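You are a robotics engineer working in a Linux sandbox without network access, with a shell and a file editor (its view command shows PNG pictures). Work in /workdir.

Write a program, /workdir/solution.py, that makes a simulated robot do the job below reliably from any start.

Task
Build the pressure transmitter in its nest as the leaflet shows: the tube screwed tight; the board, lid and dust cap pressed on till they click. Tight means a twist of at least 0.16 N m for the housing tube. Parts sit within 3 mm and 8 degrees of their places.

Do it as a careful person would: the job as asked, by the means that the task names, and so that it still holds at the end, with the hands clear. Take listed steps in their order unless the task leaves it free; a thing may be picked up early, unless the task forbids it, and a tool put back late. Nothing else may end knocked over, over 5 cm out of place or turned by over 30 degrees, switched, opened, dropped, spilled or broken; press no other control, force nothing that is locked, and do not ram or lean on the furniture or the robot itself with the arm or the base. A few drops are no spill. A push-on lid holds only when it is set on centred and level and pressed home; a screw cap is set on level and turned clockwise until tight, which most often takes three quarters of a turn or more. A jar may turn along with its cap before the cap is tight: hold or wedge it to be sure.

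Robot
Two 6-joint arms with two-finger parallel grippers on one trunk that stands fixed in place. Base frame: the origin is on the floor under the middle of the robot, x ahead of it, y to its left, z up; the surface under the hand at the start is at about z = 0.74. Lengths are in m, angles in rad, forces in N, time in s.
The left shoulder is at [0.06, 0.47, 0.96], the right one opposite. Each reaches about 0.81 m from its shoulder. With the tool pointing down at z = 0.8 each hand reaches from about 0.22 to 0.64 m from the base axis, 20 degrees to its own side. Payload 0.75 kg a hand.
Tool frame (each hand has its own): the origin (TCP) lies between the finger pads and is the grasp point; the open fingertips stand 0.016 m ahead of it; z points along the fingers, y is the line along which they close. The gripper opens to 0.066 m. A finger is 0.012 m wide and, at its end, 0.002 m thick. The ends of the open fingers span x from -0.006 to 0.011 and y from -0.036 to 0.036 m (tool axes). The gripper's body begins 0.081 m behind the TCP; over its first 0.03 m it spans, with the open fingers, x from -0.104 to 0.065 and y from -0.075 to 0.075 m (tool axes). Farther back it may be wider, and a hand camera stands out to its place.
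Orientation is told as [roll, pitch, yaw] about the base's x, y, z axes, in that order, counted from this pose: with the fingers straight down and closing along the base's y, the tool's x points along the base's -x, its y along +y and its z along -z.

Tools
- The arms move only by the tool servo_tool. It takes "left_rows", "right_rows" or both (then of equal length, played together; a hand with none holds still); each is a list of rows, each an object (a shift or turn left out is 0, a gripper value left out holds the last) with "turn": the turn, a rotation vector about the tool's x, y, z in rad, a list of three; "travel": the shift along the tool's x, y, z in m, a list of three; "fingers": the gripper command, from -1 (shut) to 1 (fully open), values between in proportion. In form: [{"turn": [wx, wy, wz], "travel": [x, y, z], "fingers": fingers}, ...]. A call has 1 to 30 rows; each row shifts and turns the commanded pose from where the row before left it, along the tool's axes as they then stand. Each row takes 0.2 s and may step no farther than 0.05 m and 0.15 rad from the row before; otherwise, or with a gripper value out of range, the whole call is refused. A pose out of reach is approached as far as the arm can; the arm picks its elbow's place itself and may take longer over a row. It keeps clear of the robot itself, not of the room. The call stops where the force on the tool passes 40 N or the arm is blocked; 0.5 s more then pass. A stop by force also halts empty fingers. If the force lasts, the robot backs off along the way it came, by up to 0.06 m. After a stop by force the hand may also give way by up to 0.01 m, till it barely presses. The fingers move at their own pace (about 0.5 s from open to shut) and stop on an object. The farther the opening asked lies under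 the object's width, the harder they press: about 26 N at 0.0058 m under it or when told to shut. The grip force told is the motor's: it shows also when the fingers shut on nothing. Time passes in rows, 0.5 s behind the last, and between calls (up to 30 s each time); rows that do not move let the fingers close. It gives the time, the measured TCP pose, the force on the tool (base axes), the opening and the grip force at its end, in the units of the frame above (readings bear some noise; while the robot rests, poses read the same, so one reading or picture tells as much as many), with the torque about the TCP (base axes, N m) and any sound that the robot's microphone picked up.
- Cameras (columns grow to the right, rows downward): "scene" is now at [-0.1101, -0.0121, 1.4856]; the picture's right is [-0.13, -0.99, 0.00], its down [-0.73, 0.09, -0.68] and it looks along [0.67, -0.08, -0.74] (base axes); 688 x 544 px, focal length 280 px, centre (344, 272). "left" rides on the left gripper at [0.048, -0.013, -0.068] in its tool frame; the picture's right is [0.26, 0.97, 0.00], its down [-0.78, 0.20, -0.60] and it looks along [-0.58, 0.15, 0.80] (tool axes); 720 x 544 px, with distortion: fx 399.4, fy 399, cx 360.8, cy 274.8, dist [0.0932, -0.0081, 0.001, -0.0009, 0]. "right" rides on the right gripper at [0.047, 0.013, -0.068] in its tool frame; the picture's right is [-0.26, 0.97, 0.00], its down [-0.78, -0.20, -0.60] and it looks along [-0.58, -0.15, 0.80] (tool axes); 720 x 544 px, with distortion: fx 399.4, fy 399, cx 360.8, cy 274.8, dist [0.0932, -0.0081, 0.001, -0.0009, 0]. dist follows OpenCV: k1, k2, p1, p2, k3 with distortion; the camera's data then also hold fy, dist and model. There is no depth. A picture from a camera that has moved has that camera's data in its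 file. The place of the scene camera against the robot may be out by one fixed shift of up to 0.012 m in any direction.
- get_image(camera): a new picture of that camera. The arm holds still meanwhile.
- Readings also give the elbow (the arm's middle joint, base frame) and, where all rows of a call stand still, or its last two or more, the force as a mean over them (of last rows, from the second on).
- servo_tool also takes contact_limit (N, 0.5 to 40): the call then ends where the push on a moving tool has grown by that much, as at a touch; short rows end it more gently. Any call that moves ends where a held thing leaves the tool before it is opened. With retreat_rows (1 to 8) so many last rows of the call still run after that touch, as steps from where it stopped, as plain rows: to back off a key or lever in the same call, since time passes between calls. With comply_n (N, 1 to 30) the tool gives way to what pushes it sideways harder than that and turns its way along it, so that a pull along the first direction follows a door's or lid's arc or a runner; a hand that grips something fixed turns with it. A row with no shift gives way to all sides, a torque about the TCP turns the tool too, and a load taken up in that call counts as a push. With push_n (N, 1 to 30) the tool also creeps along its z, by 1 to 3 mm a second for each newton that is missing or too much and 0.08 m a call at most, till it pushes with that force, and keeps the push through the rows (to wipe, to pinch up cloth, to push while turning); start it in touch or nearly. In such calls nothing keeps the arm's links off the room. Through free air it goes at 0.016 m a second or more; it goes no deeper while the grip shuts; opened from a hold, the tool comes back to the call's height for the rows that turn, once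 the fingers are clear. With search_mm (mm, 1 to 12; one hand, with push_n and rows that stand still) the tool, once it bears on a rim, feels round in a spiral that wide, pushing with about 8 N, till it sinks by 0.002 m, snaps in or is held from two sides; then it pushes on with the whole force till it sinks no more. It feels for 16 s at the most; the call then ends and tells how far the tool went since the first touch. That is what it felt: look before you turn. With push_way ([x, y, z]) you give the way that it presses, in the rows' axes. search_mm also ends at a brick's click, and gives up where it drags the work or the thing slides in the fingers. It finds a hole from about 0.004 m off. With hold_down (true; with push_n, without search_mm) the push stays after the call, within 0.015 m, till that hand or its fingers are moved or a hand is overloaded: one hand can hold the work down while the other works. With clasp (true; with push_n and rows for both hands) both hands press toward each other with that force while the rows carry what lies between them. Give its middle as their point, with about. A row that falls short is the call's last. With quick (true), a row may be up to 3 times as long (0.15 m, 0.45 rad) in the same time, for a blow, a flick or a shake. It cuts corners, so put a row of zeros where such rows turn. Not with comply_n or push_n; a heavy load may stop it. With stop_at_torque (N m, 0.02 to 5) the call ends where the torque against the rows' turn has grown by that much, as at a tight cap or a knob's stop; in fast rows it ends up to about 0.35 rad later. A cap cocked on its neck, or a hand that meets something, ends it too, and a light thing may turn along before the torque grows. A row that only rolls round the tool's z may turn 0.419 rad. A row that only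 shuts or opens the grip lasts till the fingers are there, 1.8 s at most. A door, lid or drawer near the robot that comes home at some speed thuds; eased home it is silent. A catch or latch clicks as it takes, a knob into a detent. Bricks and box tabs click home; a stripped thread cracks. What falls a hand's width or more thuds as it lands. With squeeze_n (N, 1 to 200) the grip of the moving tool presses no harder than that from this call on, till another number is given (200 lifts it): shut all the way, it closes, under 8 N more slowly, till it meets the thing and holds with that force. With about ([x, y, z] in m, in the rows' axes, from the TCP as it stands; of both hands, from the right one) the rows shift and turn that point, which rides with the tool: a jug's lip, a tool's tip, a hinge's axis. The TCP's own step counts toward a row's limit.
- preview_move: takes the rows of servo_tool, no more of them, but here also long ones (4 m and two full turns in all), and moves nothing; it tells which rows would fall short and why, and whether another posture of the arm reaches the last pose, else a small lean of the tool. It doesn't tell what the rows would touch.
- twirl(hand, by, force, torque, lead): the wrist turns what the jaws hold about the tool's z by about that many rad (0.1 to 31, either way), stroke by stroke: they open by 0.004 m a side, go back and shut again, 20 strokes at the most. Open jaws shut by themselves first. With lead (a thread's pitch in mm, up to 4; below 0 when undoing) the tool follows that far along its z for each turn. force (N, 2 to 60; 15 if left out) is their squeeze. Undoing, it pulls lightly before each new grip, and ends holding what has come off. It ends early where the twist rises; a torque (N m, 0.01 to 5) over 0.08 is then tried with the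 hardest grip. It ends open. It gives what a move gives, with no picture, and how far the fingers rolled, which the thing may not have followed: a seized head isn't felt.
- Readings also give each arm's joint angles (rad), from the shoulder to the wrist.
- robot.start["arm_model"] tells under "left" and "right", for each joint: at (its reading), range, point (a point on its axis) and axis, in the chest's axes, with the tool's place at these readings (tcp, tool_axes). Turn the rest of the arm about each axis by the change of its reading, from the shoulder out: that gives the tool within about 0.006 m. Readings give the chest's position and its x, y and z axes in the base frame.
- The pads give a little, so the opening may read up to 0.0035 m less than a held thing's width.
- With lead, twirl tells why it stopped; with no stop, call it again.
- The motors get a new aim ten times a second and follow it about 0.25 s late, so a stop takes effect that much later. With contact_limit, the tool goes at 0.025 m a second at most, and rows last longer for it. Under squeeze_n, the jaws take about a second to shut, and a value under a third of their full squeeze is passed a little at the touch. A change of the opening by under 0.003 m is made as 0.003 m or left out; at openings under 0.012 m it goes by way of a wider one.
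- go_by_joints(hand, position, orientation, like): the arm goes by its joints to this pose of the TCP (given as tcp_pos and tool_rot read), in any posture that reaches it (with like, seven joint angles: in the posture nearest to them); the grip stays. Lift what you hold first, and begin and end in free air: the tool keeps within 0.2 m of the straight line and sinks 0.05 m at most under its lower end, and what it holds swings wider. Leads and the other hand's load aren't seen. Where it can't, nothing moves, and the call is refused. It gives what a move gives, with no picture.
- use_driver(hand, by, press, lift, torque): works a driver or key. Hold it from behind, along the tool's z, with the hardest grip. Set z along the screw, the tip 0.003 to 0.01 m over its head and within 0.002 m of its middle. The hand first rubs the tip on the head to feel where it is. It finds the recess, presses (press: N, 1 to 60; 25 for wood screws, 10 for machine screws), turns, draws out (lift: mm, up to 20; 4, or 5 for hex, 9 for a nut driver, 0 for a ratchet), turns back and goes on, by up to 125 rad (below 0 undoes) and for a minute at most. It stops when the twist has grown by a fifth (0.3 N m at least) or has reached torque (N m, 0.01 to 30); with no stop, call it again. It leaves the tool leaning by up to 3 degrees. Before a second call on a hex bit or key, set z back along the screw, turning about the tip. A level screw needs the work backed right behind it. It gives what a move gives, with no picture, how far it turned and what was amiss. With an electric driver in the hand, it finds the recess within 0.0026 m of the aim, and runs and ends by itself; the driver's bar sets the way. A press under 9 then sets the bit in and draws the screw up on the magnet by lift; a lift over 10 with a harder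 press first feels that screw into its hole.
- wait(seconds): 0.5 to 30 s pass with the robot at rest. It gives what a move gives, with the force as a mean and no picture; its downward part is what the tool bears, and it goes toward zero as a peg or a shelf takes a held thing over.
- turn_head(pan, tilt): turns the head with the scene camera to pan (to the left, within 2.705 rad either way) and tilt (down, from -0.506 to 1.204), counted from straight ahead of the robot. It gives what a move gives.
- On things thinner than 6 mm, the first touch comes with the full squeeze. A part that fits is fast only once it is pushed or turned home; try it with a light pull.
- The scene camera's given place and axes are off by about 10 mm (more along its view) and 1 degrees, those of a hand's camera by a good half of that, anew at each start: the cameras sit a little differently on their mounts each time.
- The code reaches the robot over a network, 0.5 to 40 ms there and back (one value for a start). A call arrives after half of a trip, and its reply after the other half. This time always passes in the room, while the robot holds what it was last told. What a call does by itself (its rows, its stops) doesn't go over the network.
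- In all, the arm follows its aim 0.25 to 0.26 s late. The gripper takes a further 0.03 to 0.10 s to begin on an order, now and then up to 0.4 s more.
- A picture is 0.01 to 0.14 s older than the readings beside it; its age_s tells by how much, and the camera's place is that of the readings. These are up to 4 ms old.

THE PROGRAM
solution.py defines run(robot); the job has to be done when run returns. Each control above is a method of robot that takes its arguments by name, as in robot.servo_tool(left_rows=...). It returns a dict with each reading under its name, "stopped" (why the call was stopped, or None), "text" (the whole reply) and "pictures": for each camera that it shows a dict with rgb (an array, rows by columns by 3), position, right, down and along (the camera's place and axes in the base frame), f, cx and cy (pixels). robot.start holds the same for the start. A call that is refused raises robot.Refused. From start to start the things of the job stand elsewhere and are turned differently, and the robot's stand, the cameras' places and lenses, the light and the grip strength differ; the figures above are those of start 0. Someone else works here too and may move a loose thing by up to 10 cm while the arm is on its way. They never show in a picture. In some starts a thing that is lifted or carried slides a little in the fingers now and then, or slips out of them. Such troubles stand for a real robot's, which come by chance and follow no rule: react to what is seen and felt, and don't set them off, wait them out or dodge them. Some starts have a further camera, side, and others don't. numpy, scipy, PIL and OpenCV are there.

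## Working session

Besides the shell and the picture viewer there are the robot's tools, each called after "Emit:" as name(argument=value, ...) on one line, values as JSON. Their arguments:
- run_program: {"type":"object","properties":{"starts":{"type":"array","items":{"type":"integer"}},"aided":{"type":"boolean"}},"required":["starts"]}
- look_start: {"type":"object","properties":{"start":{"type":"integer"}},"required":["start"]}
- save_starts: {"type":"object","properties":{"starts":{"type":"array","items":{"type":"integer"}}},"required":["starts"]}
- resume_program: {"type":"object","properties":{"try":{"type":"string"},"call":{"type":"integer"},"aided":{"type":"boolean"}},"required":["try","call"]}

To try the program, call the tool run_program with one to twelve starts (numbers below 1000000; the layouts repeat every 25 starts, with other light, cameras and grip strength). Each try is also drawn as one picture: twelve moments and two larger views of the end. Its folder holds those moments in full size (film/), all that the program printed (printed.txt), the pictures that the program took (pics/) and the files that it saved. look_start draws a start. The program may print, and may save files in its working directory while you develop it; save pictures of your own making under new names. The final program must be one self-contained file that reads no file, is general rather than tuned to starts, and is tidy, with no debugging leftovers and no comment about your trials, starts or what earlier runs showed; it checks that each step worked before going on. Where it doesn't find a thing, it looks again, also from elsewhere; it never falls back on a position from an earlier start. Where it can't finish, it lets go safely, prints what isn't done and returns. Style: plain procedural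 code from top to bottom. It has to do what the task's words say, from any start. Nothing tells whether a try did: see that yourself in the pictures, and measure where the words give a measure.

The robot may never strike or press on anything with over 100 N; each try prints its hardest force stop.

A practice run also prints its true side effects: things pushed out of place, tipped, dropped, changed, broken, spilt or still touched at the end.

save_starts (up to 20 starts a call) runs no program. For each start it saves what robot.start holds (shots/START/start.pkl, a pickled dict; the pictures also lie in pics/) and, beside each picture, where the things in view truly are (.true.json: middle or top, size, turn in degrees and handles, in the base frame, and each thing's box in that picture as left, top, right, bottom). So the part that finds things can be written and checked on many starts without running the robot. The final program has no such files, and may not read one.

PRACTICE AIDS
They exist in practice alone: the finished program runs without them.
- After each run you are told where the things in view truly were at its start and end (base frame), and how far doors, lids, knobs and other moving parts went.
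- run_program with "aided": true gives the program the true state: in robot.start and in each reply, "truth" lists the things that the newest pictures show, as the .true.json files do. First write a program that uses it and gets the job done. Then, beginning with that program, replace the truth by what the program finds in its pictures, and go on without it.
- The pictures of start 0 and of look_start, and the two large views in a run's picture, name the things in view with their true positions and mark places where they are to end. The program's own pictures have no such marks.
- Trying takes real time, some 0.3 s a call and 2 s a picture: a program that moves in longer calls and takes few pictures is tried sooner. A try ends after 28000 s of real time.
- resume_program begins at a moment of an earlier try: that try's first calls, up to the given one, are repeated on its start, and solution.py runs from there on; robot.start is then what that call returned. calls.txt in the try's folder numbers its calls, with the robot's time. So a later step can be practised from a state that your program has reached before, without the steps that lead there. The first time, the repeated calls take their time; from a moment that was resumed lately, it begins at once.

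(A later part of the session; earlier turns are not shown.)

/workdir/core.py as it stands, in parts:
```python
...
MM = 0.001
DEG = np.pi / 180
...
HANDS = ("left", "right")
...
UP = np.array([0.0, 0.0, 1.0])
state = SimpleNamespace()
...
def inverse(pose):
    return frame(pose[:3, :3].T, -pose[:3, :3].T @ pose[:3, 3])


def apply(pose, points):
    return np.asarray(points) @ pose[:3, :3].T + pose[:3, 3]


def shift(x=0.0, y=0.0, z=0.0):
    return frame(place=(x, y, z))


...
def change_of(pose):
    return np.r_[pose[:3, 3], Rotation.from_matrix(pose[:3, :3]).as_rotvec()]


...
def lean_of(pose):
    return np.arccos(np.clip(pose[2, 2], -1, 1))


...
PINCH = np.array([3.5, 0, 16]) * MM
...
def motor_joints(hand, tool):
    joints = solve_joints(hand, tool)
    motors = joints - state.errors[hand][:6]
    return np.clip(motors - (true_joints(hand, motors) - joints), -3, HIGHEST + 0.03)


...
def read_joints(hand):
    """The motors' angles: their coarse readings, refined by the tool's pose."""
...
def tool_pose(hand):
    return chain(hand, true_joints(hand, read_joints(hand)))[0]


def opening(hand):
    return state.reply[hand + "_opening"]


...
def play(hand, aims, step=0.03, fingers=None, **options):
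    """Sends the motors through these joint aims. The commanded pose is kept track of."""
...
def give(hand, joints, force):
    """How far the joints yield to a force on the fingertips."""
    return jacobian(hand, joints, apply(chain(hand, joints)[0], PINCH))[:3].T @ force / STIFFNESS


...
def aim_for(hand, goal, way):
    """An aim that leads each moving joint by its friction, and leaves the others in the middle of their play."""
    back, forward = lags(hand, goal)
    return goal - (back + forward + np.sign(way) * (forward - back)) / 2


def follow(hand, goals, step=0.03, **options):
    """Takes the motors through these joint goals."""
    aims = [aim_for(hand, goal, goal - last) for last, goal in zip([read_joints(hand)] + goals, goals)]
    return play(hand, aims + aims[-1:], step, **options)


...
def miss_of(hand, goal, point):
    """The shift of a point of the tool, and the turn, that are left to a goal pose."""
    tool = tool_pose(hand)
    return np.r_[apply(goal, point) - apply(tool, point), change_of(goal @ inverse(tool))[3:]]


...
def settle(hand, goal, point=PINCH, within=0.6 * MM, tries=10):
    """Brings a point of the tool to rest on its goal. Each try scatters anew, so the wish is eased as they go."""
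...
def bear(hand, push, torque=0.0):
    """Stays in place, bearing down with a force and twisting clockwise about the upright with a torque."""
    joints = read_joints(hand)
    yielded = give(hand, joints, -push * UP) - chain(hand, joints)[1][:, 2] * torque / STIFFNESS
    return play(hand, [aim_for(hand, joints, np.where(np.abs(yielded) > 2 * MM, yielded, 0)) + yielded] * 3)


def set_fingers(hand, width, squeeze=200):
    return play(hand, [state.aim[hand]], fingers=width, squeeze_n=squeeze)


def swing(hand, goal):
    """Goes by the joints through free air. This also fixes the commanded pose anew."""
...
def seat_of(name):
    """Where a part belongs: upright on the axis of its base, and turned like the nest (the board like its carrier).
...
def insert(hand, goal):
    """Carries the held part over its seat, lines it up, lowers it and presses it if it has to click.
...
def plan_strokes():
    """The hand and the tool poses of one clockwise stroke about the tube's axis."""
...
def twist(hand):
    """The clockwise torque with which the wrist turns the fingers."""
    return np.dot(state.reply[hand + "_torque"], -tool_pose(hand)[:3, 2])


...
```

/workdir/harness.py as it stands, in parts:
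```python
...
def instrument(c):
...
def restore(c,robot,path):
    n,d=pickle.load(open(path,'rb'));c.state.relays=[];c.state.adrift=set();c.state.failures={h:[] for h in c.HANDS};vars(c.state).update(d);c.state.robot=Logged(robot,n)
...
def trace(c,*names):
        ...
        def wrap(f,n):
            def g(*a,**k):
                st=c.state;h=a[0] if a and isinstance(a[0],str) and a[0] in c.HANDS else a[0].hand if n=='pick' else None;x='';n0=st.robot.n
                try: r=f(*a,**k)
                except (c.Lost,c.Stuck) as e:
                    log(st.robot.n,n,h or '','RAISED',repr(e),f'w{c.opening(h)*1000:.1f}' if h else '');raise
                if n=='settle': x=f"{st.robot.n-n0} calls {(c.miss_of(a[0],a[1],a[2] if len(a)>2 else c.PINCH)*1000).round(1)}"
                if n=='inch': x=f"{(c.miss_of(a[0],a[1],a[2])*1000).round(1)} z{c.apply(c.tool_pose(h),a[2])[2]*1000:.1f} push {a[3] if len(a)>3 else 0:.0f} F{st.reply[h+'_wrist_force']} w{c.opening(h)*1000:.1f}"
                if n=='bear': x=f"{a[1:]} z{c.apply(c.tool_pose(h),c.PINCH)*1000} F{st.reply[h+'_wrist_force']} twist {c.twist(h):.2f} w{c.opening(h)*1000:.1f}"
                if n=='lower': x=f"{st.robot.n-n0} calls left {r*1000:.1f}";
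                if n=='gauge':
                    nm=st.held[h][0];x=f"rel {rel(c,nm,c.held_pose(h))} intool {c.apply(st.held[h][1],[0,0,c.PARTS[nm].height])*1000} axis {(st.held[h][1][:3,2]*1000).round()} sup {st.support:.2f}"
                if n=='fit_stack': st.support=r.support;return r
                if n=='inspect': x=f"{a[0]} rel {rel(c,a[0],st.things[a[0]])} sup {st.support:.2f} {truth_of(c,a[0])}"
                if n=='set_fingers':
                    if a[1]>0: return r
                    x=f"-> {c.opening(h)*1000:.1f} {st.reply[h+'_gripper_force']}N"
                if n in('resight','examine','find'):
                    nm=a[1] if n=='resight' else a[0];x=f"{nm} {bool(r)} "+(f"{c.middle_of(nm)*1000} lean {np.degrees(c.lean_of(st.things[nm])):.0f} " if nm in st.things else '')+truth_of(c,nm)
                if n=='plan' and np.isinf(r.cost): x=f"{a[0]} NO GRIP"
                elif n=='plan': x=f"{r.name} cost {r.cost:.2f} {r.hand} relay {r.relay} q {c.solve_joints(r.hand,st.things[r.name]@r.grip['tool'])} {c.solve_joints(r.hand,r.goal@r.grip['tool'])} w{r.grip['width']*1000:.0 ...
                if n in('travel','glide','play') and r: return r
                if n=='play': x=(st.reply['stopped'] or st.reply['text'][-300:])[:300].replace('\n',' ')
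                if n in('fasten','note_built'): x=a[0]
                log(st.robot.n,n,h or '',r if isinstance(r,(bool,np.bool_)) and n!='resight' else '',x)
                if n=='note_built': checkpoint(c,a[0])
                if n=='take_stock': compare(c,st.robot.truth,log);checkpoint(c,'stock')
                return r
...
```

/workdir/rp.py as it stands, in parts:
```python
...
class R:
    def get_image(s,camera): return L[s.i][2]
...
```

View /workdir/runs/056_start98/film.png

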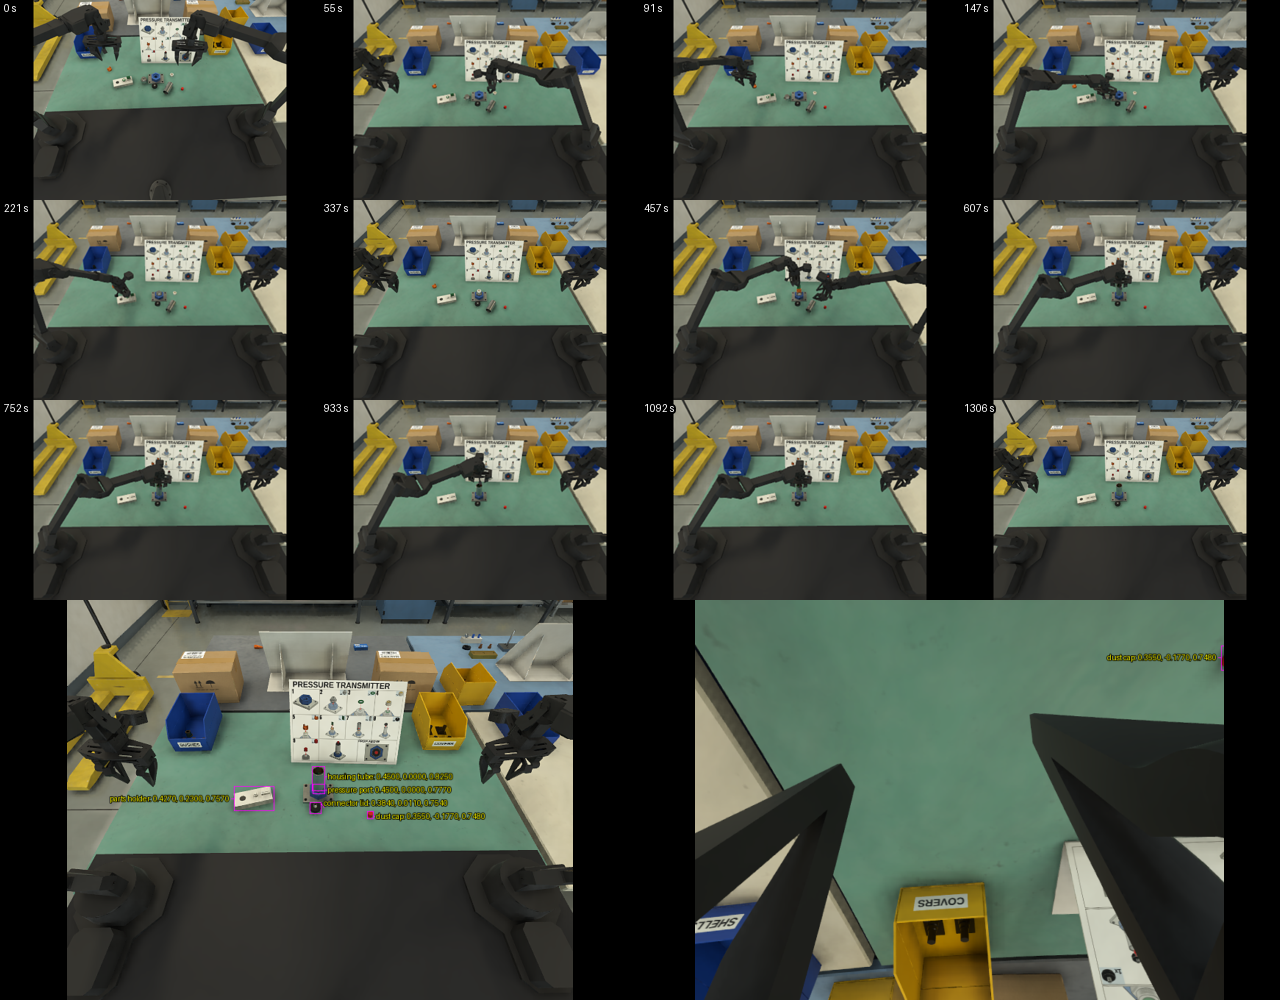

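```bash
cd /workdir && awk 'NR>=440 && NR<=640 {printf "%s:%s:%.1f ", $1, substr($4,1,2), $2-p; if (substr($4,1,2)=="go") printf "\n"} {p=$2}' runs/056_start98/calls.txt; echo; cat src/80_handle.py src/82_insert.py
```

```text
440:se:1.1 441:se:1.5 442:se:4.3 443:se:0.9 444:se:3.6 445:go:0.7 
446:se:0.9 447:se:1.1 448:se:1.5 449:se:4.7 450:se:0.9 451:se:3.6 452:go:0.7 
453:se:0.9 454:se:1.1 455:se:1.0 456:se:4.7 457:se:0.9 458:se:3.5 459:go:0.8 
460:se:0.9 461:se:1.1 462:se:1.5 463:se:4.3 464:se:0.9 465:se:3.6 466:go:0.7 
467:se:1.1 468:se:1.5 469:se:5.5 470:se:0.7 471:se:3.5 472:go:0.8 
473:se:0.9 474:se:1.1 475:se:1.5 476:se:5.1 477:se:0.9 478:se:3.6 479:go:0.7 
480:se:1.1 481:se:1.5 482:se:6.3 483:se:0.9 484:se:3.5 485:go:0.8 
486:se:0.9 487:se:1.1 488:se:1.5 489:se:4.3 490:se:0.9 491:se:3.5 492:go:0.8 
493:se:0.9 494:se:0.9 495:se:1.0 496:se:1.1 497:se:0.9 498:se:5.5 499:se:1.0 500:se:3.5 501:go:0.7 
502:se:1.0 503:se:1.1 504:se:1.4 505:se:4.3 506:se:0.8 507:se:3.5 508:go:0.7 
509:se:1.0 510:se:1.1 511:se:0.9 512:se:4.4 513:se:0.9 514:se:3.7 515:go:0.8 
516:se:0.9 517:se:1.1 518:se:1.4 519:se:4.3 520:se:0.9 521:se:3.5 522:go:0.8 
523:se:1.0 524:se:1.2 525:se:1.4 526:se:4.3 527:se:0.9 528:se:3.6 529:go:0.7 
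530:se:0.9 531:se:1.2 532:se:1.4 533:se:4.7 534:se:0.8 535:se:3.5 536:go:0.7 
537:se:1.0 538:se:0.9 539:se:1.1 540:se:0.9 541:se:1.2 542:se:0.9 543:se:4.3 544:se:1.0 545:se:3.5 546:go:0.7 
547:se:1.0 548:se:1.1 549:se:1.4 550:se:5.9 551:se:1.0 552:se:3.7 553:go:0.7 
554:se:1.0 555:se:1.1 556:se:1.4 557:se:5.5 558:se:1.0 559:se:3.5 560:go:0.8 
561:se:0.9 562:se:0.9 563:se:1.2 564:se:0.9 565:se:4.3 566:se:0.9 567:se:3.8 568:go:0.7 
569:se:0.9 570:se:1.2 571:se:0.9 572:se:4.3 573:se:0.9 574:se:3.8 575:go:0.7 
576:se:0.9 577:se:1.2 578:se:1.4 579:se:4.3 580:se:1.0 581:se:3.5 582:go:0.7 
583:se:1.0 584:se:1.1 585:se:1.4 586:se:4.4 587:se:0.7 588:se:3.5 589:go:0.8 
590:se:0.9 591:se:1.1 592:se:1.5 593:se:4.3 594:se:0.9 595:se:3.6 596:go:0.7 
597:se:0.9 598:se:1.1 599:se:1.5 600:se:4.3 601:se:0.9 602:se:3.5 603:go:0.8 
604:se:0.9 605:se:1.2 606:se:0.9 607:se:1.1 608:se:1.0 609:se:4.3 610:se:0.9 611:se:3.7 612:se:1.0 613:se:2.5 614:se:1.3 615:se:2.9 616:se:4.8 617:ge:0.0 618:ge:0.0 619:se:5.6 620:go:0.7 
621:se:0.9 622:se:3.3 623:se:2.3 624:go:0.7 
625:se:1.0 626:se:0.9 627:se:1.1 628:se:1.5 629:se:4.3 630:se:0.9 631:se:3.6 632:go:0.7 
633:se:1.1 634:se:0.9 635:se:6.0 636:se:0.9 637:se:3.5 638:go:0.8 
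639:se:1.1 640:se:0.9 

# ---------------------------------------------------------------- picking up and setting down

def nearest_turn(name, goal, pose):
    """The goal, turned about its axis as near to a pose as the part's symmetry allows."""
    turned = change_of(inverse(goal) @ pose)[5]
    return goal @ spin(turned - (wrap(turned, PERIOD[name] * DEG) if name in PERIOD else 0))


def top_of(name):
    return apply(state.things[name], SHAPES[name].corners)[:, 2].max()


def resight(view, name):
    """Measures a resting part again from close by. Tells whether it is still there."""
    if name in state.on_holder:
        holder = sought([view], unknown("holder", state.things["holder"], (3, 3, 2, 0.4, 0.4, 2)), things_but("holder"))
        if holder.support < 0.5:
            return False
        state.things["holder"] = holder.pose
        for rider in state.on_holder:
            state.things[rider] = holder.pose @ ON_HOLDER[rider]
        body = unknown(name, state.things[name], (0.7, 0.7, 0.3, 1, 1, 1.5))
        fit([view], [body], (4, 3, 2, 2), things_but(name))
    else:
        pose = state.things[name]
        if on_bench(name):
            pose = shift(z=BENCH - apply(pose, SHAPES[name].corners)[:, 2].min()) @ pose
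        pose = aligned(view, name, pose, (0,), 16, things_but(name))[1]
        body = sought([view], at_rest(name, pose, 2, 3), things_but(name))
    if body.support < 0.35 or body.count < 30:
        return False
    state.things[name] = body.pose
    return True


def holds(hand):
    return hand in state.held and abs(opening(hand) - state.gripped[hand]) < max(2.5 * MM, 0.25 * state.gripped[hand])


def check_hold(hand):
    if not holds(hand):
        raise Lost


def held_pose(hand):
    return tool_pose(hand) @ state.held[hand][1]


def pick(move):
    """Measures a part from above and from close by, takes it with the move's grip and lifts it."""
    def around():
        return skewed(name, state.things[name], move.skew) @ move.grip["tool"]

    def above():
        return shift(z=top_of(name) + 12 * MM - apply(around(), PINCH)[2]) @ around()

    def clear(tool, width):
        return reachable(hand, tool) and headroom(heights, tool, hand_points(width), 5 * MM) > 4 * MM

    hand, name, width = move.hand, move.name, move.grip["width"]
    heights, wide, ready = height_map((name,)), min(OPEN, width + 0.036), OPEN if move.skew else width + GAP
    wide = wide if clear(above(), wide) else ready
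    start = next((tool for tool in (above() @ shift(z=-0.035), shift(z=0.02) @ above()) if clear(tool, wide)), above())
    park(OTHER[hand])
    set_fingers(hand, wide)
    if not (travel(hand, start) and resight(look(hand), name)
            and glide(hand, above(), 0.01) and resight(look(hand), name)):
        raise Lost
    set_fingers(hand, ready)
    if not (settle(hand, above()) and glide(hand, shift(z=2 * MM) @ around(), 0.008)
            and settle(hand, around(), within=0.5 * MM)):
        raise Lost
    set_fingers(hand, 0, PARTS[name].squeeze)
    if not -4.5 * MM < opening(hand) - width < 2 * MM:
        raise Lost
    tool = tool_pose(hand)
    in_tool = inverse(tool) @ skewed(name, state.things.pop(name), move.skew)
    in_tool[1, 3] -= apply(in_tool, [0, 0, PARTS[name].height])[1]
    state.held[hand], state.gripped[hand] = (name, in_tool), opening(hand)
    state.on_holder.discard(name)
    glide(hand, shift(z=0.03) @ tool, 0.006)
    check_hold(hand)


def carry(hand, pose):
    if not travel(hand, pose @ inverse(state.held[hand][1])):
        raise Lost
    check_hold(hand)


def lower(hand, goal, near):
    """Lowers the held part along the upright through a goal pose, and returns the height that is left.

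    It ends at the goal, at a click, where the part slides off to the side, or where it is held up: near the goal
    at once, higher up only after a light push.
    """
    name, in_tool = state.held[hand]
    foot, tool = in_tool[:3, 3], goal @ inverse(in_tool)
    left = lowest = -miss_of(hand, tool, foot)[2]
    clicks, stalls, known = state.clicks, 0, state.lag_change[hand]
    while left > -1.5 * MM * (PARTS[name].stop == 0) + 0.4 * MM and state.clicks == clicks:
        if stalls >= (3 if left < near else 5):
            break
        if not inch(hand, shift(z=left - 2 * MM) @ tool, foot, (0, 0, 2, 3, 4)[stalls], stalls == 0):
            break
        miss = miss_of(hand, tool, foot)
        left = -miss[2]
        if stalls > 1 and np.linalg.norm(miss[:2]) > 3.5 * MM:
            break
        if left < lowest - 0.5 * MM:
            lowest, stalls, known = left, 0, state.lag_change[hand]
        else:
            stalls += 1
            if stalls == 2:
                state.lag_change[hand] = known
    check_hold(hand)
    return left


def let_go(hand):
    """Opens the fingers and draws them up, clear of what they held."""
    name, lift = None, 0.04
    if hand in state.held:
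        name = state.held[hand][0]
        state.things[name] = held_pose(hand)
        lift = max(top_of(name) + 15 * MM - apply(tool_pose(hand), PINCH)[2], 0.02)
        del state.held[hand]
    set_fingers(hand, min(OPEN, opening(hand) + GAP))
    glide(hand, raised(hand, tool_pose(hand), lift), 0.008)


def set_down(hand, goal):
    carry(hand, shift(z=0.03) @ goal)
    glide(hand, shift(z=8 * MM) @ goal @ inverse(state.held[hand][1]), 0.008)
    lower(hand, shift(z=-3 * MM) @ goal, 9 * MM)
    bear(hand, 0.5)
    state.relays.append(state.held[hand][0])
    let_go(hand)


def roll_clear(name):
    """Rolls a lying part toward the side with more room, with a fingertip on its back. Tells whether there is a way."""
    def appeal(way):
        return min(height_at(room_around(name), top + 0.025 * way), 0.03) - 0.002 * way[0] * np.sign(top[0] - 0.4)

    top, across = np.r_[middle_of(name)[:2], top_of(name) - 4 * MM], np.cross(state.things[name][:3, 2], UP)
    hand, way = nearer_hand(top), max((across, -across), key=appeal)
    for behind in MM * np.array([8, 3, -2]) if leaning(state.things[name]) else ():
        starts = np.array([slanted(heading * DEG, slant * DEG, top - behind * way) @ shift(*-lower_corner(slant))
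                           for heading in range(0, 360, 15) for slant in range(-60, 61, 6)])
        strokes = np.array([shift(z=0.02) @ starts, starts, shift(*0.045 * way) @ starts])
        free = (headroom(height_map((name,)), strokes, hand_points(0), 4 * MM) > 0) & off_plate(strokes, 4 * MM)
        costs = np.where(free, strain(hand, strokes), np.inf).sum(0)
        if np.isfinite(costs.min()):
            above, start, end = strokes[:, costs.argmin()]
            park(OTHER[hand])
            set_fingers(hand, 0)
            if travel(hand, above) and settle(hand, above, within=MM) and glide(hand, start, 0.004):
                glide(hand, end, 0.003)
            glide(hand, raised(hand, tool_pose(hand), 0.03), 0.008)
            return True
    return False

# ---------------------------------------------------------------- building the stack

def watch(worker, point):
    """Brings the other hand's camera to where it sees a point past the working hand."""
    hand, tool = OTHER[worker], tool_pose(worker)
    fingers = finger_poses(tool, opening(worker))
    points = point + block((-1, 1), (-1, 1), (-1, 0.3)) * 8 * MM
    across = np.arctan2(tool[1, 0], tool[0, 0]) - bearing(hand, point)

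    def sees(pose):
        eye = (pose @ state.mount[hand])[:3, 3]
        screens = [("finger", finger) for finger in fingers] + things_but("nest", *state.built)
        return np.any([hidden(name, place, eye, points) for name, place in screens], 0).mean() < 0.2

    swivel = np.clip(wrap(across, np.pi) / DEG, -15, 15)
    return (go_to_see(hand, point, 0.08, 32, swivel, floor=0.03, sees=sees)
            or go_to_see(hand, point, 0.08, 32, swivel, floor=0.03))


def fit_stack(views, body):
    """Fits a part together with the nest and the parts in it, which tie the cameras to each other."""
    shown = [name for name in state.built if name != body.name]
    stack = [unknown(name, state.things[name], (0.25, 0.25, 0.2, 0.01, 0.01, 1)) for name in shown]
    stack.append(unknown("nest", state.things["nest"], FIXED))
    around = things_but("nest", body.name, *shown)
    cameras = fit(views, stack, (6, 4, 3), around + [(body.name, body.pose)], (0.8, 0.25))
    views = [SimpleNamespace(**{**vars(view), "pose": camera.pose}) for view, camera in zip(views, cameras)]
    body = sought(views, body, things_but(body.name))
    fit(views, [body] + stack, (3, 2, 2), around, (0.4, 0.12))
    for member in stack[:-1]:
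        state.things[member.name] = member.pose
    return body


def gauge(hand):
    """Measures the held part against the stack with both cameras, and notes how it sits in the fingers."""
    name, in_tool = state.held[hand]
    views = [look(hand), look(OTHER[hand])]
    tool = views[0].tool
    axes = tool @ shift(*apply(in_tool, [0, 0, PARTS[name].height]))
    for spread in ((1.5, 0.5, 2, 1, 4, 1), (4, 1, 5, 3, 10, 3)):
        body = fit_stack(views, unknown(name, tool @ in_tool, spread, axes))
        if body.support > 0.45:
            state.held[hand] = name, inverse(tool) @ body.pose
            return True
    return False


def aim_of(hand, lift, aside):
    """The pose that the held part is to have this far above and beside its seat."""
    name = state.held[hand][0]
    return nearest_turn(name, seat_of(name) @ shift(*aside, lift), held_pose(hand))


def line_up(hand, aside):
    """Holds the part just clear of the stack and corrects by the cameras. Tells whether it hangs over its seat."""
    name, seen = state.held[hand][0], gauge(hand)
    for _ in range(4):
        in_tool = state.held[hand][1]
        settle(hand, aim_of(hand, PARTS[name].entry + 3 * MM, aside) @ inverse(in_tool), in_tool[:3, 3])
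        check_hold(hand)
        seen = gauge(hand) or seen
        miss = change_of(inverse(aim_of(hand, 0, aside)) @ held_pose(hand))
        if np.linalg.norm(miss[:2]) < 0.8 * MM and np.linalg.norm(miss[3:]) < 1.5 * DEG:
            break
    return seen and np.linalg.norm(miss[:2]) < 3 * MM and np.linalg.norm(miss[3:]) < 6 * DEG


def press(hand, strongest):
    """Pushes down harder and harder till something clicks or the fingers slide, steering against any drift.

    Each push is taken back within its call, so that the soft arm does not plunge after fingers that slip.
    """
    clicks, start, joints = state.clicks, tool_pose(hand), read_joints(hand)
    rates = jacobian(hand, joints, apply(start, PINCH))
    aim = aim_for(hand, joints, np.array([0, 1, 0, 0, 0, 0]))
    for push in range(4, strongest + 1, 2):
        miss = miss_of(hand, start, PINCH)
        if state.clicks > clicks or miss[2] > 4 * MM or np.linalg.norm(miss[:2]) > 5 * MM:
            break
        aim += 0.7 * np.linalg.solve(rates, miss * [1, 1, 0, 1, 1, 1])
        if not play(hand, [aim + give(hand, joints, -push * UP)] * 3 + [aim], 0.045):
            break


def press_with_tips(hand, name):
    """Presses a part home with the lower corner of the shut fingertips, the thin board with their middle."""
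    top = apply(state.things[name], [0, 0, SHAPES[name].corners[:, 2].max()])
    poses = np.array([slanted(bearing(hand, top), slant * DEG, top) @ shift(*-lower_corner(slant * (name != "board")))
                      for slant in range(0, 50, 4)])
    tool = poses[strain(hand, poses).argmin()]
    park(OTHER[hand])
    set_fingers(hand, 0)
    if travel(hand, shift(z=0.015) @ tool) and settle(hand, shift(z=3 * MM) @ tool):
        for depth in (-1, 1, 3):
            inch(hand, shift(z=-depth * MM) @ tool, PINCH, learn=False)
        press(hand, 32)
        bear(hand, 1)
    glide(hand, raised(hand, tool_pose(hand), 0.03), 0.008)


def insert(hand, goal):
    """Carries the held part over its seat, lines it up, lowers it and presses it if it has to click.

    Where it is held up on the way, it is lifted and tried again a little to one side.
    """
    name, clicks = state.held[hand][0], state.clicks
    wanted = PARTS[name]
    carry(hand, shift(z=wanted.entry + 0.014) @ goal)
    if not watch(hand, goal[:3, 3] + min(0.06, wanted.entry + 5 * MM) * UP):
        raise Lost
    for aside in 1.3 * MM * np.array([(0, 0), (0, 0), (-1, 0), (1, 0), (0, -1), (0, 1), (-1, -1), (1, 1), (0, 0)]):
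        if not line_up(hand, aside):
            break
        left = lower(hand, aim_of(hand, wanted.stop, aside), wanted.near if wanted.clicks else 1.5 * MM)
        if left > wanted.near and gauge(hand):
            left = (held_pose(hand) - aim_of(hand, wanted.stop, aside))[2, 3]
        if left < wanted.near or state.clicks > clicks:
            if wanted.clicks and state.clicks == clicks:
                press(hand, round(0.8 * min(wanted.squeeze, 30)))
            if name != "gasket":
                bear(hand, 1)
            return let_go(hand)
        glide(hand, shift(z=wanted.entry + 6 * MM - left - wanted.stop) @ tool_pose(hand), 0.006)
    raise Lost


def inspect(name, rough):
    """Looks for a part on the stack with both cameras, and notes its pose if it is there."""
    state.things[name] = rough
    point = middle_of(name) - 0.015 * UP
    for hand in sorted(HANDS, key=lambda hand: np.linalg.norm(tool_pose(hand)[:3, 3] - point)):
        go_to_see(hand, point, 0.09, 30, floor=0.03)
    views = [look(hand) for hand in HANDS]
    for spread in ((1, 1, 2, 2, 2, 2), (4, 4, 5, 8, 8, 8)):
        body = fit_stack(views, unknown(name, rough, spread))
        if body.support > 0.45 and body.count > 40:
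            state.things[name] = body.pose
            return True
    return False


def seated(name, lift=0.0):
    """Whether a part is on its seat, or this far above it."""
    pose = state.things[name]
    miss = change_of(inverse(nearest_turn(name, shift(z=lift) @ seat_of(name), pose)) @ pose)
    slack = 1.8 if name == "gasket" else 1
    return (np.linalg.norm(miss[:2]) < 2.3 * MM * slack and abs(miss[2]) < 1.6 * MM * slack
            and np.linalg.norm(miss[3:5]) < 4 * DEG * slack ** 2 and abs(miss[5]) < 4.5 * DEG)


def note_built(name):
    """Counts a part to the stack, upright and at the height of its seat."""
    pose = spin(yaw_of(state.things[name]))
    pose[:3, 3] = *middle_of(name)[:2], seat_of(name)[2, 3]
    state.things[name] = pose
    state.built.append(name)
    state.failures = {hand: [] for hand in HANDS}
```

```bash
cd /workdir && cat > exp.py <<'E'
import sys; sys.path.insert(0,'/workdir')
import core as c, harness as H, numpy as np, pickle, traceback
from core import *
def run(robot):
    H.restore(c,robot,'/workdir/runs/057_start98/ck_board.pkl');state.reply=robot.start;H.instrument(c);H.trace(c,*H.ALL,'scan')
    try:
        state.things['tube']=seat_of('tube')
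        for h in HANDS: state.aim[h]=read_joints(h);state.adrift.add(h)
        hand,poses=plan_strokes();print(hand,len(poses),opening(hand),apply(tool_pose(hand),PINCH),np.degrees(lean_of(poses[0])))
        goals = [motor_joints(hand, pose) for pose in poses]
        aims = [aim_for(hand, goal, goal - last) + give(hand, goal, -3 * UP) for last, goal in zip(goals, goals[1:])]
        for k in range(3):
            swing(hand,poses[0]);settle(hand,poses[0],within=1.5*MM,tries=5);set_fingers(hand,0)
            print('grip',opening(hand),state.reply[hand+'_gripper_force'],'twist',twist(hand))
            if k==0:
                for i in range(0,len(aims),2):
                    play(hand,aims[i:i+2]);print(i,'%.3f'%twist(hand),state.reply[hand+'_torque'],state.reply[hand+'_wrist_force'],opening(hand),(miss_of(hand,poses[min(i+2,len(poses)-1)],PINCH)*[1000,1000,1000,57,57,57]).round(1))
            elif k==1:
                r=play(hand,aims+aims[-1:],stop_at_torque=0.25);print(r,state.reply['text'][:600],twist(hand))
            else:
                play(hand,aims[:6])
                for t in (0.2,0.3,0.35,0.45,0.45,0.55,0.65,0.75):
                    b=tool_pose(hand);bear(hand,4,t);print(t,'%.3f'%twist(hand),change_of(tool_pose(hand)@inverse(b))[5]/DEG)
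            set_fingers(hand,0.052)
            turned = np.abs(np.array(goals) - read_joints(hand)).sum(1).argmin()
            follow(hand, goals[turned::-3] + goals[:1])
    except Exception: traceback.print_exc()
E
cp exp.py solution.py
```

```text
(no output)
```

Emit:
resume_program(try="056_start98", call=603, aided=true)

```text
start 98: the program ran to its end; ended at 964 s after 37 calls; force stops 0; side effects: none; picture: runs/058_start98/film.png
truly, at the start (base frame, m): pressure port middle [0.427, 0.084, 0.766], turned -110.0 degrees; sealing gasket middle [0.428, 0.221, 0.772], turned -76.0 degrees; measuring cell middle [0.481, -0.117, 0.747], turned -12.0 degrees; board carrier middle [0.553, 0.345, 0.752], turned -37.0 degrees; circuit board middle [0.436, 0.187, 0.781], turned -76.0 degrees; housing tube middle [0.356, -0.079, 0.761], turned 151.0 degrees; connector lid middle [0.384, 0.011, 0.754], turned -158.0 degrees; dust cap middle [0.355, -0.177, 0.748], turned -141.0 degrees; parts holder middle [0.425, 0.23, 0.757], turned -76.0 degrees; transmitter leaflet middle [0.699, -0.107, 0.873], turned -92.0 degrees
truly, at the end (base frame, m): pressure port middle [0.45, 0.0, 0.777], turned -152.0 degrees; sealing gasket middle [0.45, 0.0, 0.797], turned -78.0 degrees; board carrier middle [0.45, 0.0, 0.819], turned -97.0 degrees; circuit board middle [0.45, 0.0, 0.836], turned -97.0 degrees; housing tube middle [0.45, 0.0, 0.825], turned 168.0 degrees; connector lid middle [0.384, 0.011, 0.754], turned -158.0 degrees; dust cap middle [0.355, -0.177, 0.748], turned -141.0 degrees; parts holder middle [0.427, 0.23, 0.757], turned -75.0 degrees; transmitter leaflet middle [0.699, -0.107, 0.873], turned -92.0 degrees
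left 19 0.0519 [0.45 0.   0.85] 160.00000000000003
grip 0.0409 29.2 twist -0.0040545487464348886
0 -0.034 [0.34, 0.01, 0.08] [9.7, -13.5, 2.1] 0.0409 [ 1.2 -0.3 -2.5  0.4 -0.3 -0.4]
2 0.021 [0.1, 0.03, 0.05] [6.8, -9.7, 0.9] 0.0409 [ 1.8  0.1 -2.7  0.4 -0.2 -0.7]
4 0.034 [0.06, 0.02, 0.05] [7.5, -9.9, 1.9] 0.0409 [ 1.6  0.2 -2.8  0.2 -0.1 -0.6]
6 -0.017 [0.2, 0.09, 0.01] [9.7, -12.8, 3.1] 0.0409 [ 1.8 -0.2 -2.6  0.4 -0.  -0.5]
8 0.039 [-0.17, -0.08, 0.03] [-9.0, 9.3, 5.3] 0.0409 [ 1.1  0.5 -2.6  0.  -0.1 -0.8]
10 0.006 [0.0, -0.25, 0.09] [-5.9, 5.6, 4.2] 0.0409 [ 0.1 -0.1 -2.5  0.2 -0.1 -0.3]
12 0.058 [-0.1, -0.22, 0.13] [-9.0, 9.6, 6.3] 0.0409 [-0.   0.4 -2.6  0.  -0.2 -0.3]
14 0.121 [-0.23, -0.19, 0.19] [-10.6, 9.5, 4.8] 0.0409 [-0.1  0.1 -2.6 -0.  -0.  -0.7]
16 0.150 [-0.19, -0.15, 0.22] [-12.1, 11.2, 5.9] 0.0409 [-0.1  0.4 -2.4  0.  -0.1 -0.7]
grip 0.0409 29.2 twist 0.015558195675430531
True clock: 941.1
left_tcp_pos: [0.4503, 0.004, 0.8699]
left_tool_rot: [-0.016, -0.388, -1.66]
left_wrist_force: [-10.7, 9.2, 2.4]
left_torque: [-0.07, -0.26, 0.15]
left_opening: 0.0409
left_gripper_force: 28.9
left_joint angles: [0.773, 0.853, 0.0, 0.911, 0.337, 1.159, -0.991]
left_elbow: [0.25, 0.2849, 1.112]
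right_tcp_pos: [0.3032, -0.4558, 1.0015]
right_tool_rot: [-0.054, -0.009, 0.251]
right_wrist_force: [0.4, -0.1, -0.2]
right_torque: [0.02, -0.01, 0.01]
right_opening: 0.0659
right_gripper_force: 0.0
right_joint angles: [0.101, -0.372, 0.0, 2.143, -0.054, 1.354, -0.14]
right_elbow: [0.007, -0 0.05256964026615126
grip 0.0409 28.8 twist -0.04176064622829998
0.2 0.028 -0.31846006995906173
0.3 0.154 -0.6696529229560394
0.35 0.185 -0.7997978560593796
0.45 0.147 -1.399562708805172
0.45 0.142 -1.494643677942751
0.55 0.165 -2.038913444992925
0.65 0.220 -2.400667327858799
0.75 0.246 -3.2283562221225917
```

```bash
cd /workdir && cat > exp.py <<'E'
import sys; sys.path.insert(0,'/workdir')
import core as c, harness as H, numpy as np, pickle, traceback
from core import *
def tr(tag):
    r=state.robot.get_image(camera='scene');t=r['truth'];t=t['things'] if isinstance(t,dict) else t
    print(tag,[(x['name'],x['centre'],x['yaw'],x['tilt']) for x in t if 'tube' in x['name'] or 'port' in x['name']])
def run(robot):
    H.restore(c,robot,'/workdir/runs/057_start98/ck_board.pkl');state.reply=robot.start;H.instrument(c);H.trace(c,*H.ALL,'scan')
    try:
        state.things['tube']=seat_of('tube')
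        for h in HANDS: state.aim[h]=read_joints(h);state.adrift.add(h)
        hand,poses0=plan_strokes()
        for dz,dx in ((0,0),(0,0),(6,0),(-8,0),(0,4),(0,-4),(-16,0)):
            poses=np.array([shift(z=dz*MM)@p@shift(x=dx*MM) for p in poses0])
            goals = [motor_joints(hand, pose) for pose in poses]
            aims = [aim_for(hand, goal, goal - last) + give(hand, goal, -3 * UP) for last, goal in zip(goals, goals[1:])]
            swing(hand,poses[0]);settle(hand,poses[0],within=1.5*MM,tries=5);set_fingers(hand,0)
            print(dz,dx,'grip',opening(hand),state.reply[hand+'_gripper_force']);tr('before')
            if dz==0 and dx==0: state.robot.get_image(camera=hand)
            r=play(hand,aims+aims[-1:],stop_at_torque=0.25);print(r,twist(hand),opening(hand));tr('after')
            set_fingers(hand,0.052)
            turned = np.abs(np.array(goals) - read_joints(hand)).sum(1).argmin()
            follow(hand, goals[turned::-3] + goals[:1])
    except Exception: traceback.print_exc()
E
cp exp.py solution.py
```

```text
(no output)
```

Emit:
resume_program(try="056_start98", call=603, aided=true)

```text
start 98: the program ran to its end; ended at 1009 s after 66 calls; force stops 0; side effects: none; picture: runs/059_start98/film.png
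truly, at the start (base frame, m): pressure port middle [0.427, 0.084, 0.766], turned -110.0 degrees; sealing gasket middle [0.428, 0.221, 0.772], turned -76.0 degrees; measuring cell middle [0.481, -0.117, 0.747], turned -12.0 degrees; board carrier middle [0.553, 0.345, 0.752], turned -37.0 degrees; circuit board middle [0.436, 0.187, 0.781], turned -76.0 degrees; housing tube middle [0.356, -0.079, 0.761], turned 151.0 degrees; connector lid middle [0.384, 0.011, 0.754], turned -158.0 degrees; dust cap middle [0.355, -0.177, 0.748], turned -141.0 degrees; parts holder middle [0.425, 0.23, 0.757], turned -76.0 degrees; transmitter leaflet middle [0.699, -0.107, 0.873], turned -92.0 degrees
truly, at the end (base frame, m): pressure port middle [0.45, 0.0, 0.777], turned -152.0 degrees; circuit board middle [0.45, 0.0, 0.836], turned -92.0 degrees; housing tube middle [0.45, 0.0, 0.825], turned 119.0 degrees; connector lid middle [0.384, 0.011, 0.754], turned -158.0 degrees; dust cap middle [0.355, -0.177, 0.748], turned -141.0 degrees; parts holder middle [0.427, 0.23, 0.757], turned -75.0 degrees; transmitter leaflet middle [0.699, -0.107, 0.873], turned -92.0 degrees
0 0 grip 0.0409 28.8
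before [('pressure port', [0.45, 0.0, 0.777], -152.0, 0), ('housing tube', [0.45, 0.0, 0.825], 29.0, 180)]
True 0.11018501404998383 0.0409
after [('pressure port', [0.45, 0.0, 0.777], -152.0, 0), ('housing tube', [0.451, 0.0, 0.825], -61.0, 180)]
0 0 grip 0.0409 28.7
before [('pressure port', [0.45, 0.0, 0.777], -152.0, 0), ('housing tube', [0.45, 0.0, 0.826], -61.0, 180)]
True -0.018764782244933047 0.0409
after [('pressure port', [0.45, 0.0, 0.777], -152.0, 0), ('housing tube', [0.45, 0.001, 0.825], -151.0, 180)]
6 0 grip 0.0409 28.7
before [('pressure port', [0.45, 0.0, 0.777], -152.0, 0), ('housing tube', [0.45, 0.001, 0.825], -151.0, 180)]
True 0.03057645858831361 0.0409
after [('pressure port', [0.45, 0.0, 0.777], -152.0, 0), ('housing tube', [0.451, 0.0, 0.825], 119.0, 180)]
-8 0 grip 0.0408 29.7
before [('pressure port', [0.45, 0.0, 0.777], -152.0, 0), ('housing tube', [0.45, 0.0, 0.825], 119.0, 180)]
True 0.027640519672952092 0.0408
after [('pressure port', [0.45, 0.0, 0.777], -152.0, 0), ('housing tube', [0.451, 0.0, 0.825], 29.0, 180)]
0 4 grip 0.0409 29.1
before [('pressure port', [0.45, 0.0, 0.777], -152.0, 0), ('housing tube', [0.45, 0.0, 0.825], 29.0, 180)]
True 0.0007388182912733842 0.0409
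after [('pressure port', [0.45, 0.0, 0.777], -152.0, 0), ('housing tube', [0.45, 0.0, 0.825], -61.0, 180)]
0 -4 grip 0.0409 29.4
before [('pressure port', [0.45, 0.0, 0.777], -152.0, 0), ('housing tube', [0.45, 0.0, 0.825], -61.0, 180)]
True 0.06120199264063192 0.0409
after [('pressure port', [0.45, 0.0, 0.777], -152.0, 0), ('housing tube', [0.451, 0.0, 0.825], -151.0, 180)]
-16 0 grip 0.039 28.4
before [('pressure port', [0.45, 0.0, 0.777], -152.0, 0), ('housing tube', [0.45, 0.001, 0.825], -151.0, 180)]
True -0.03063570976552598 0.039
after [('pressure port', [0.45, 0.0, 0.777], -152.0, 0), ('housing tube', [0.451, 0.0, 0.825], 119.0, 180)]
```

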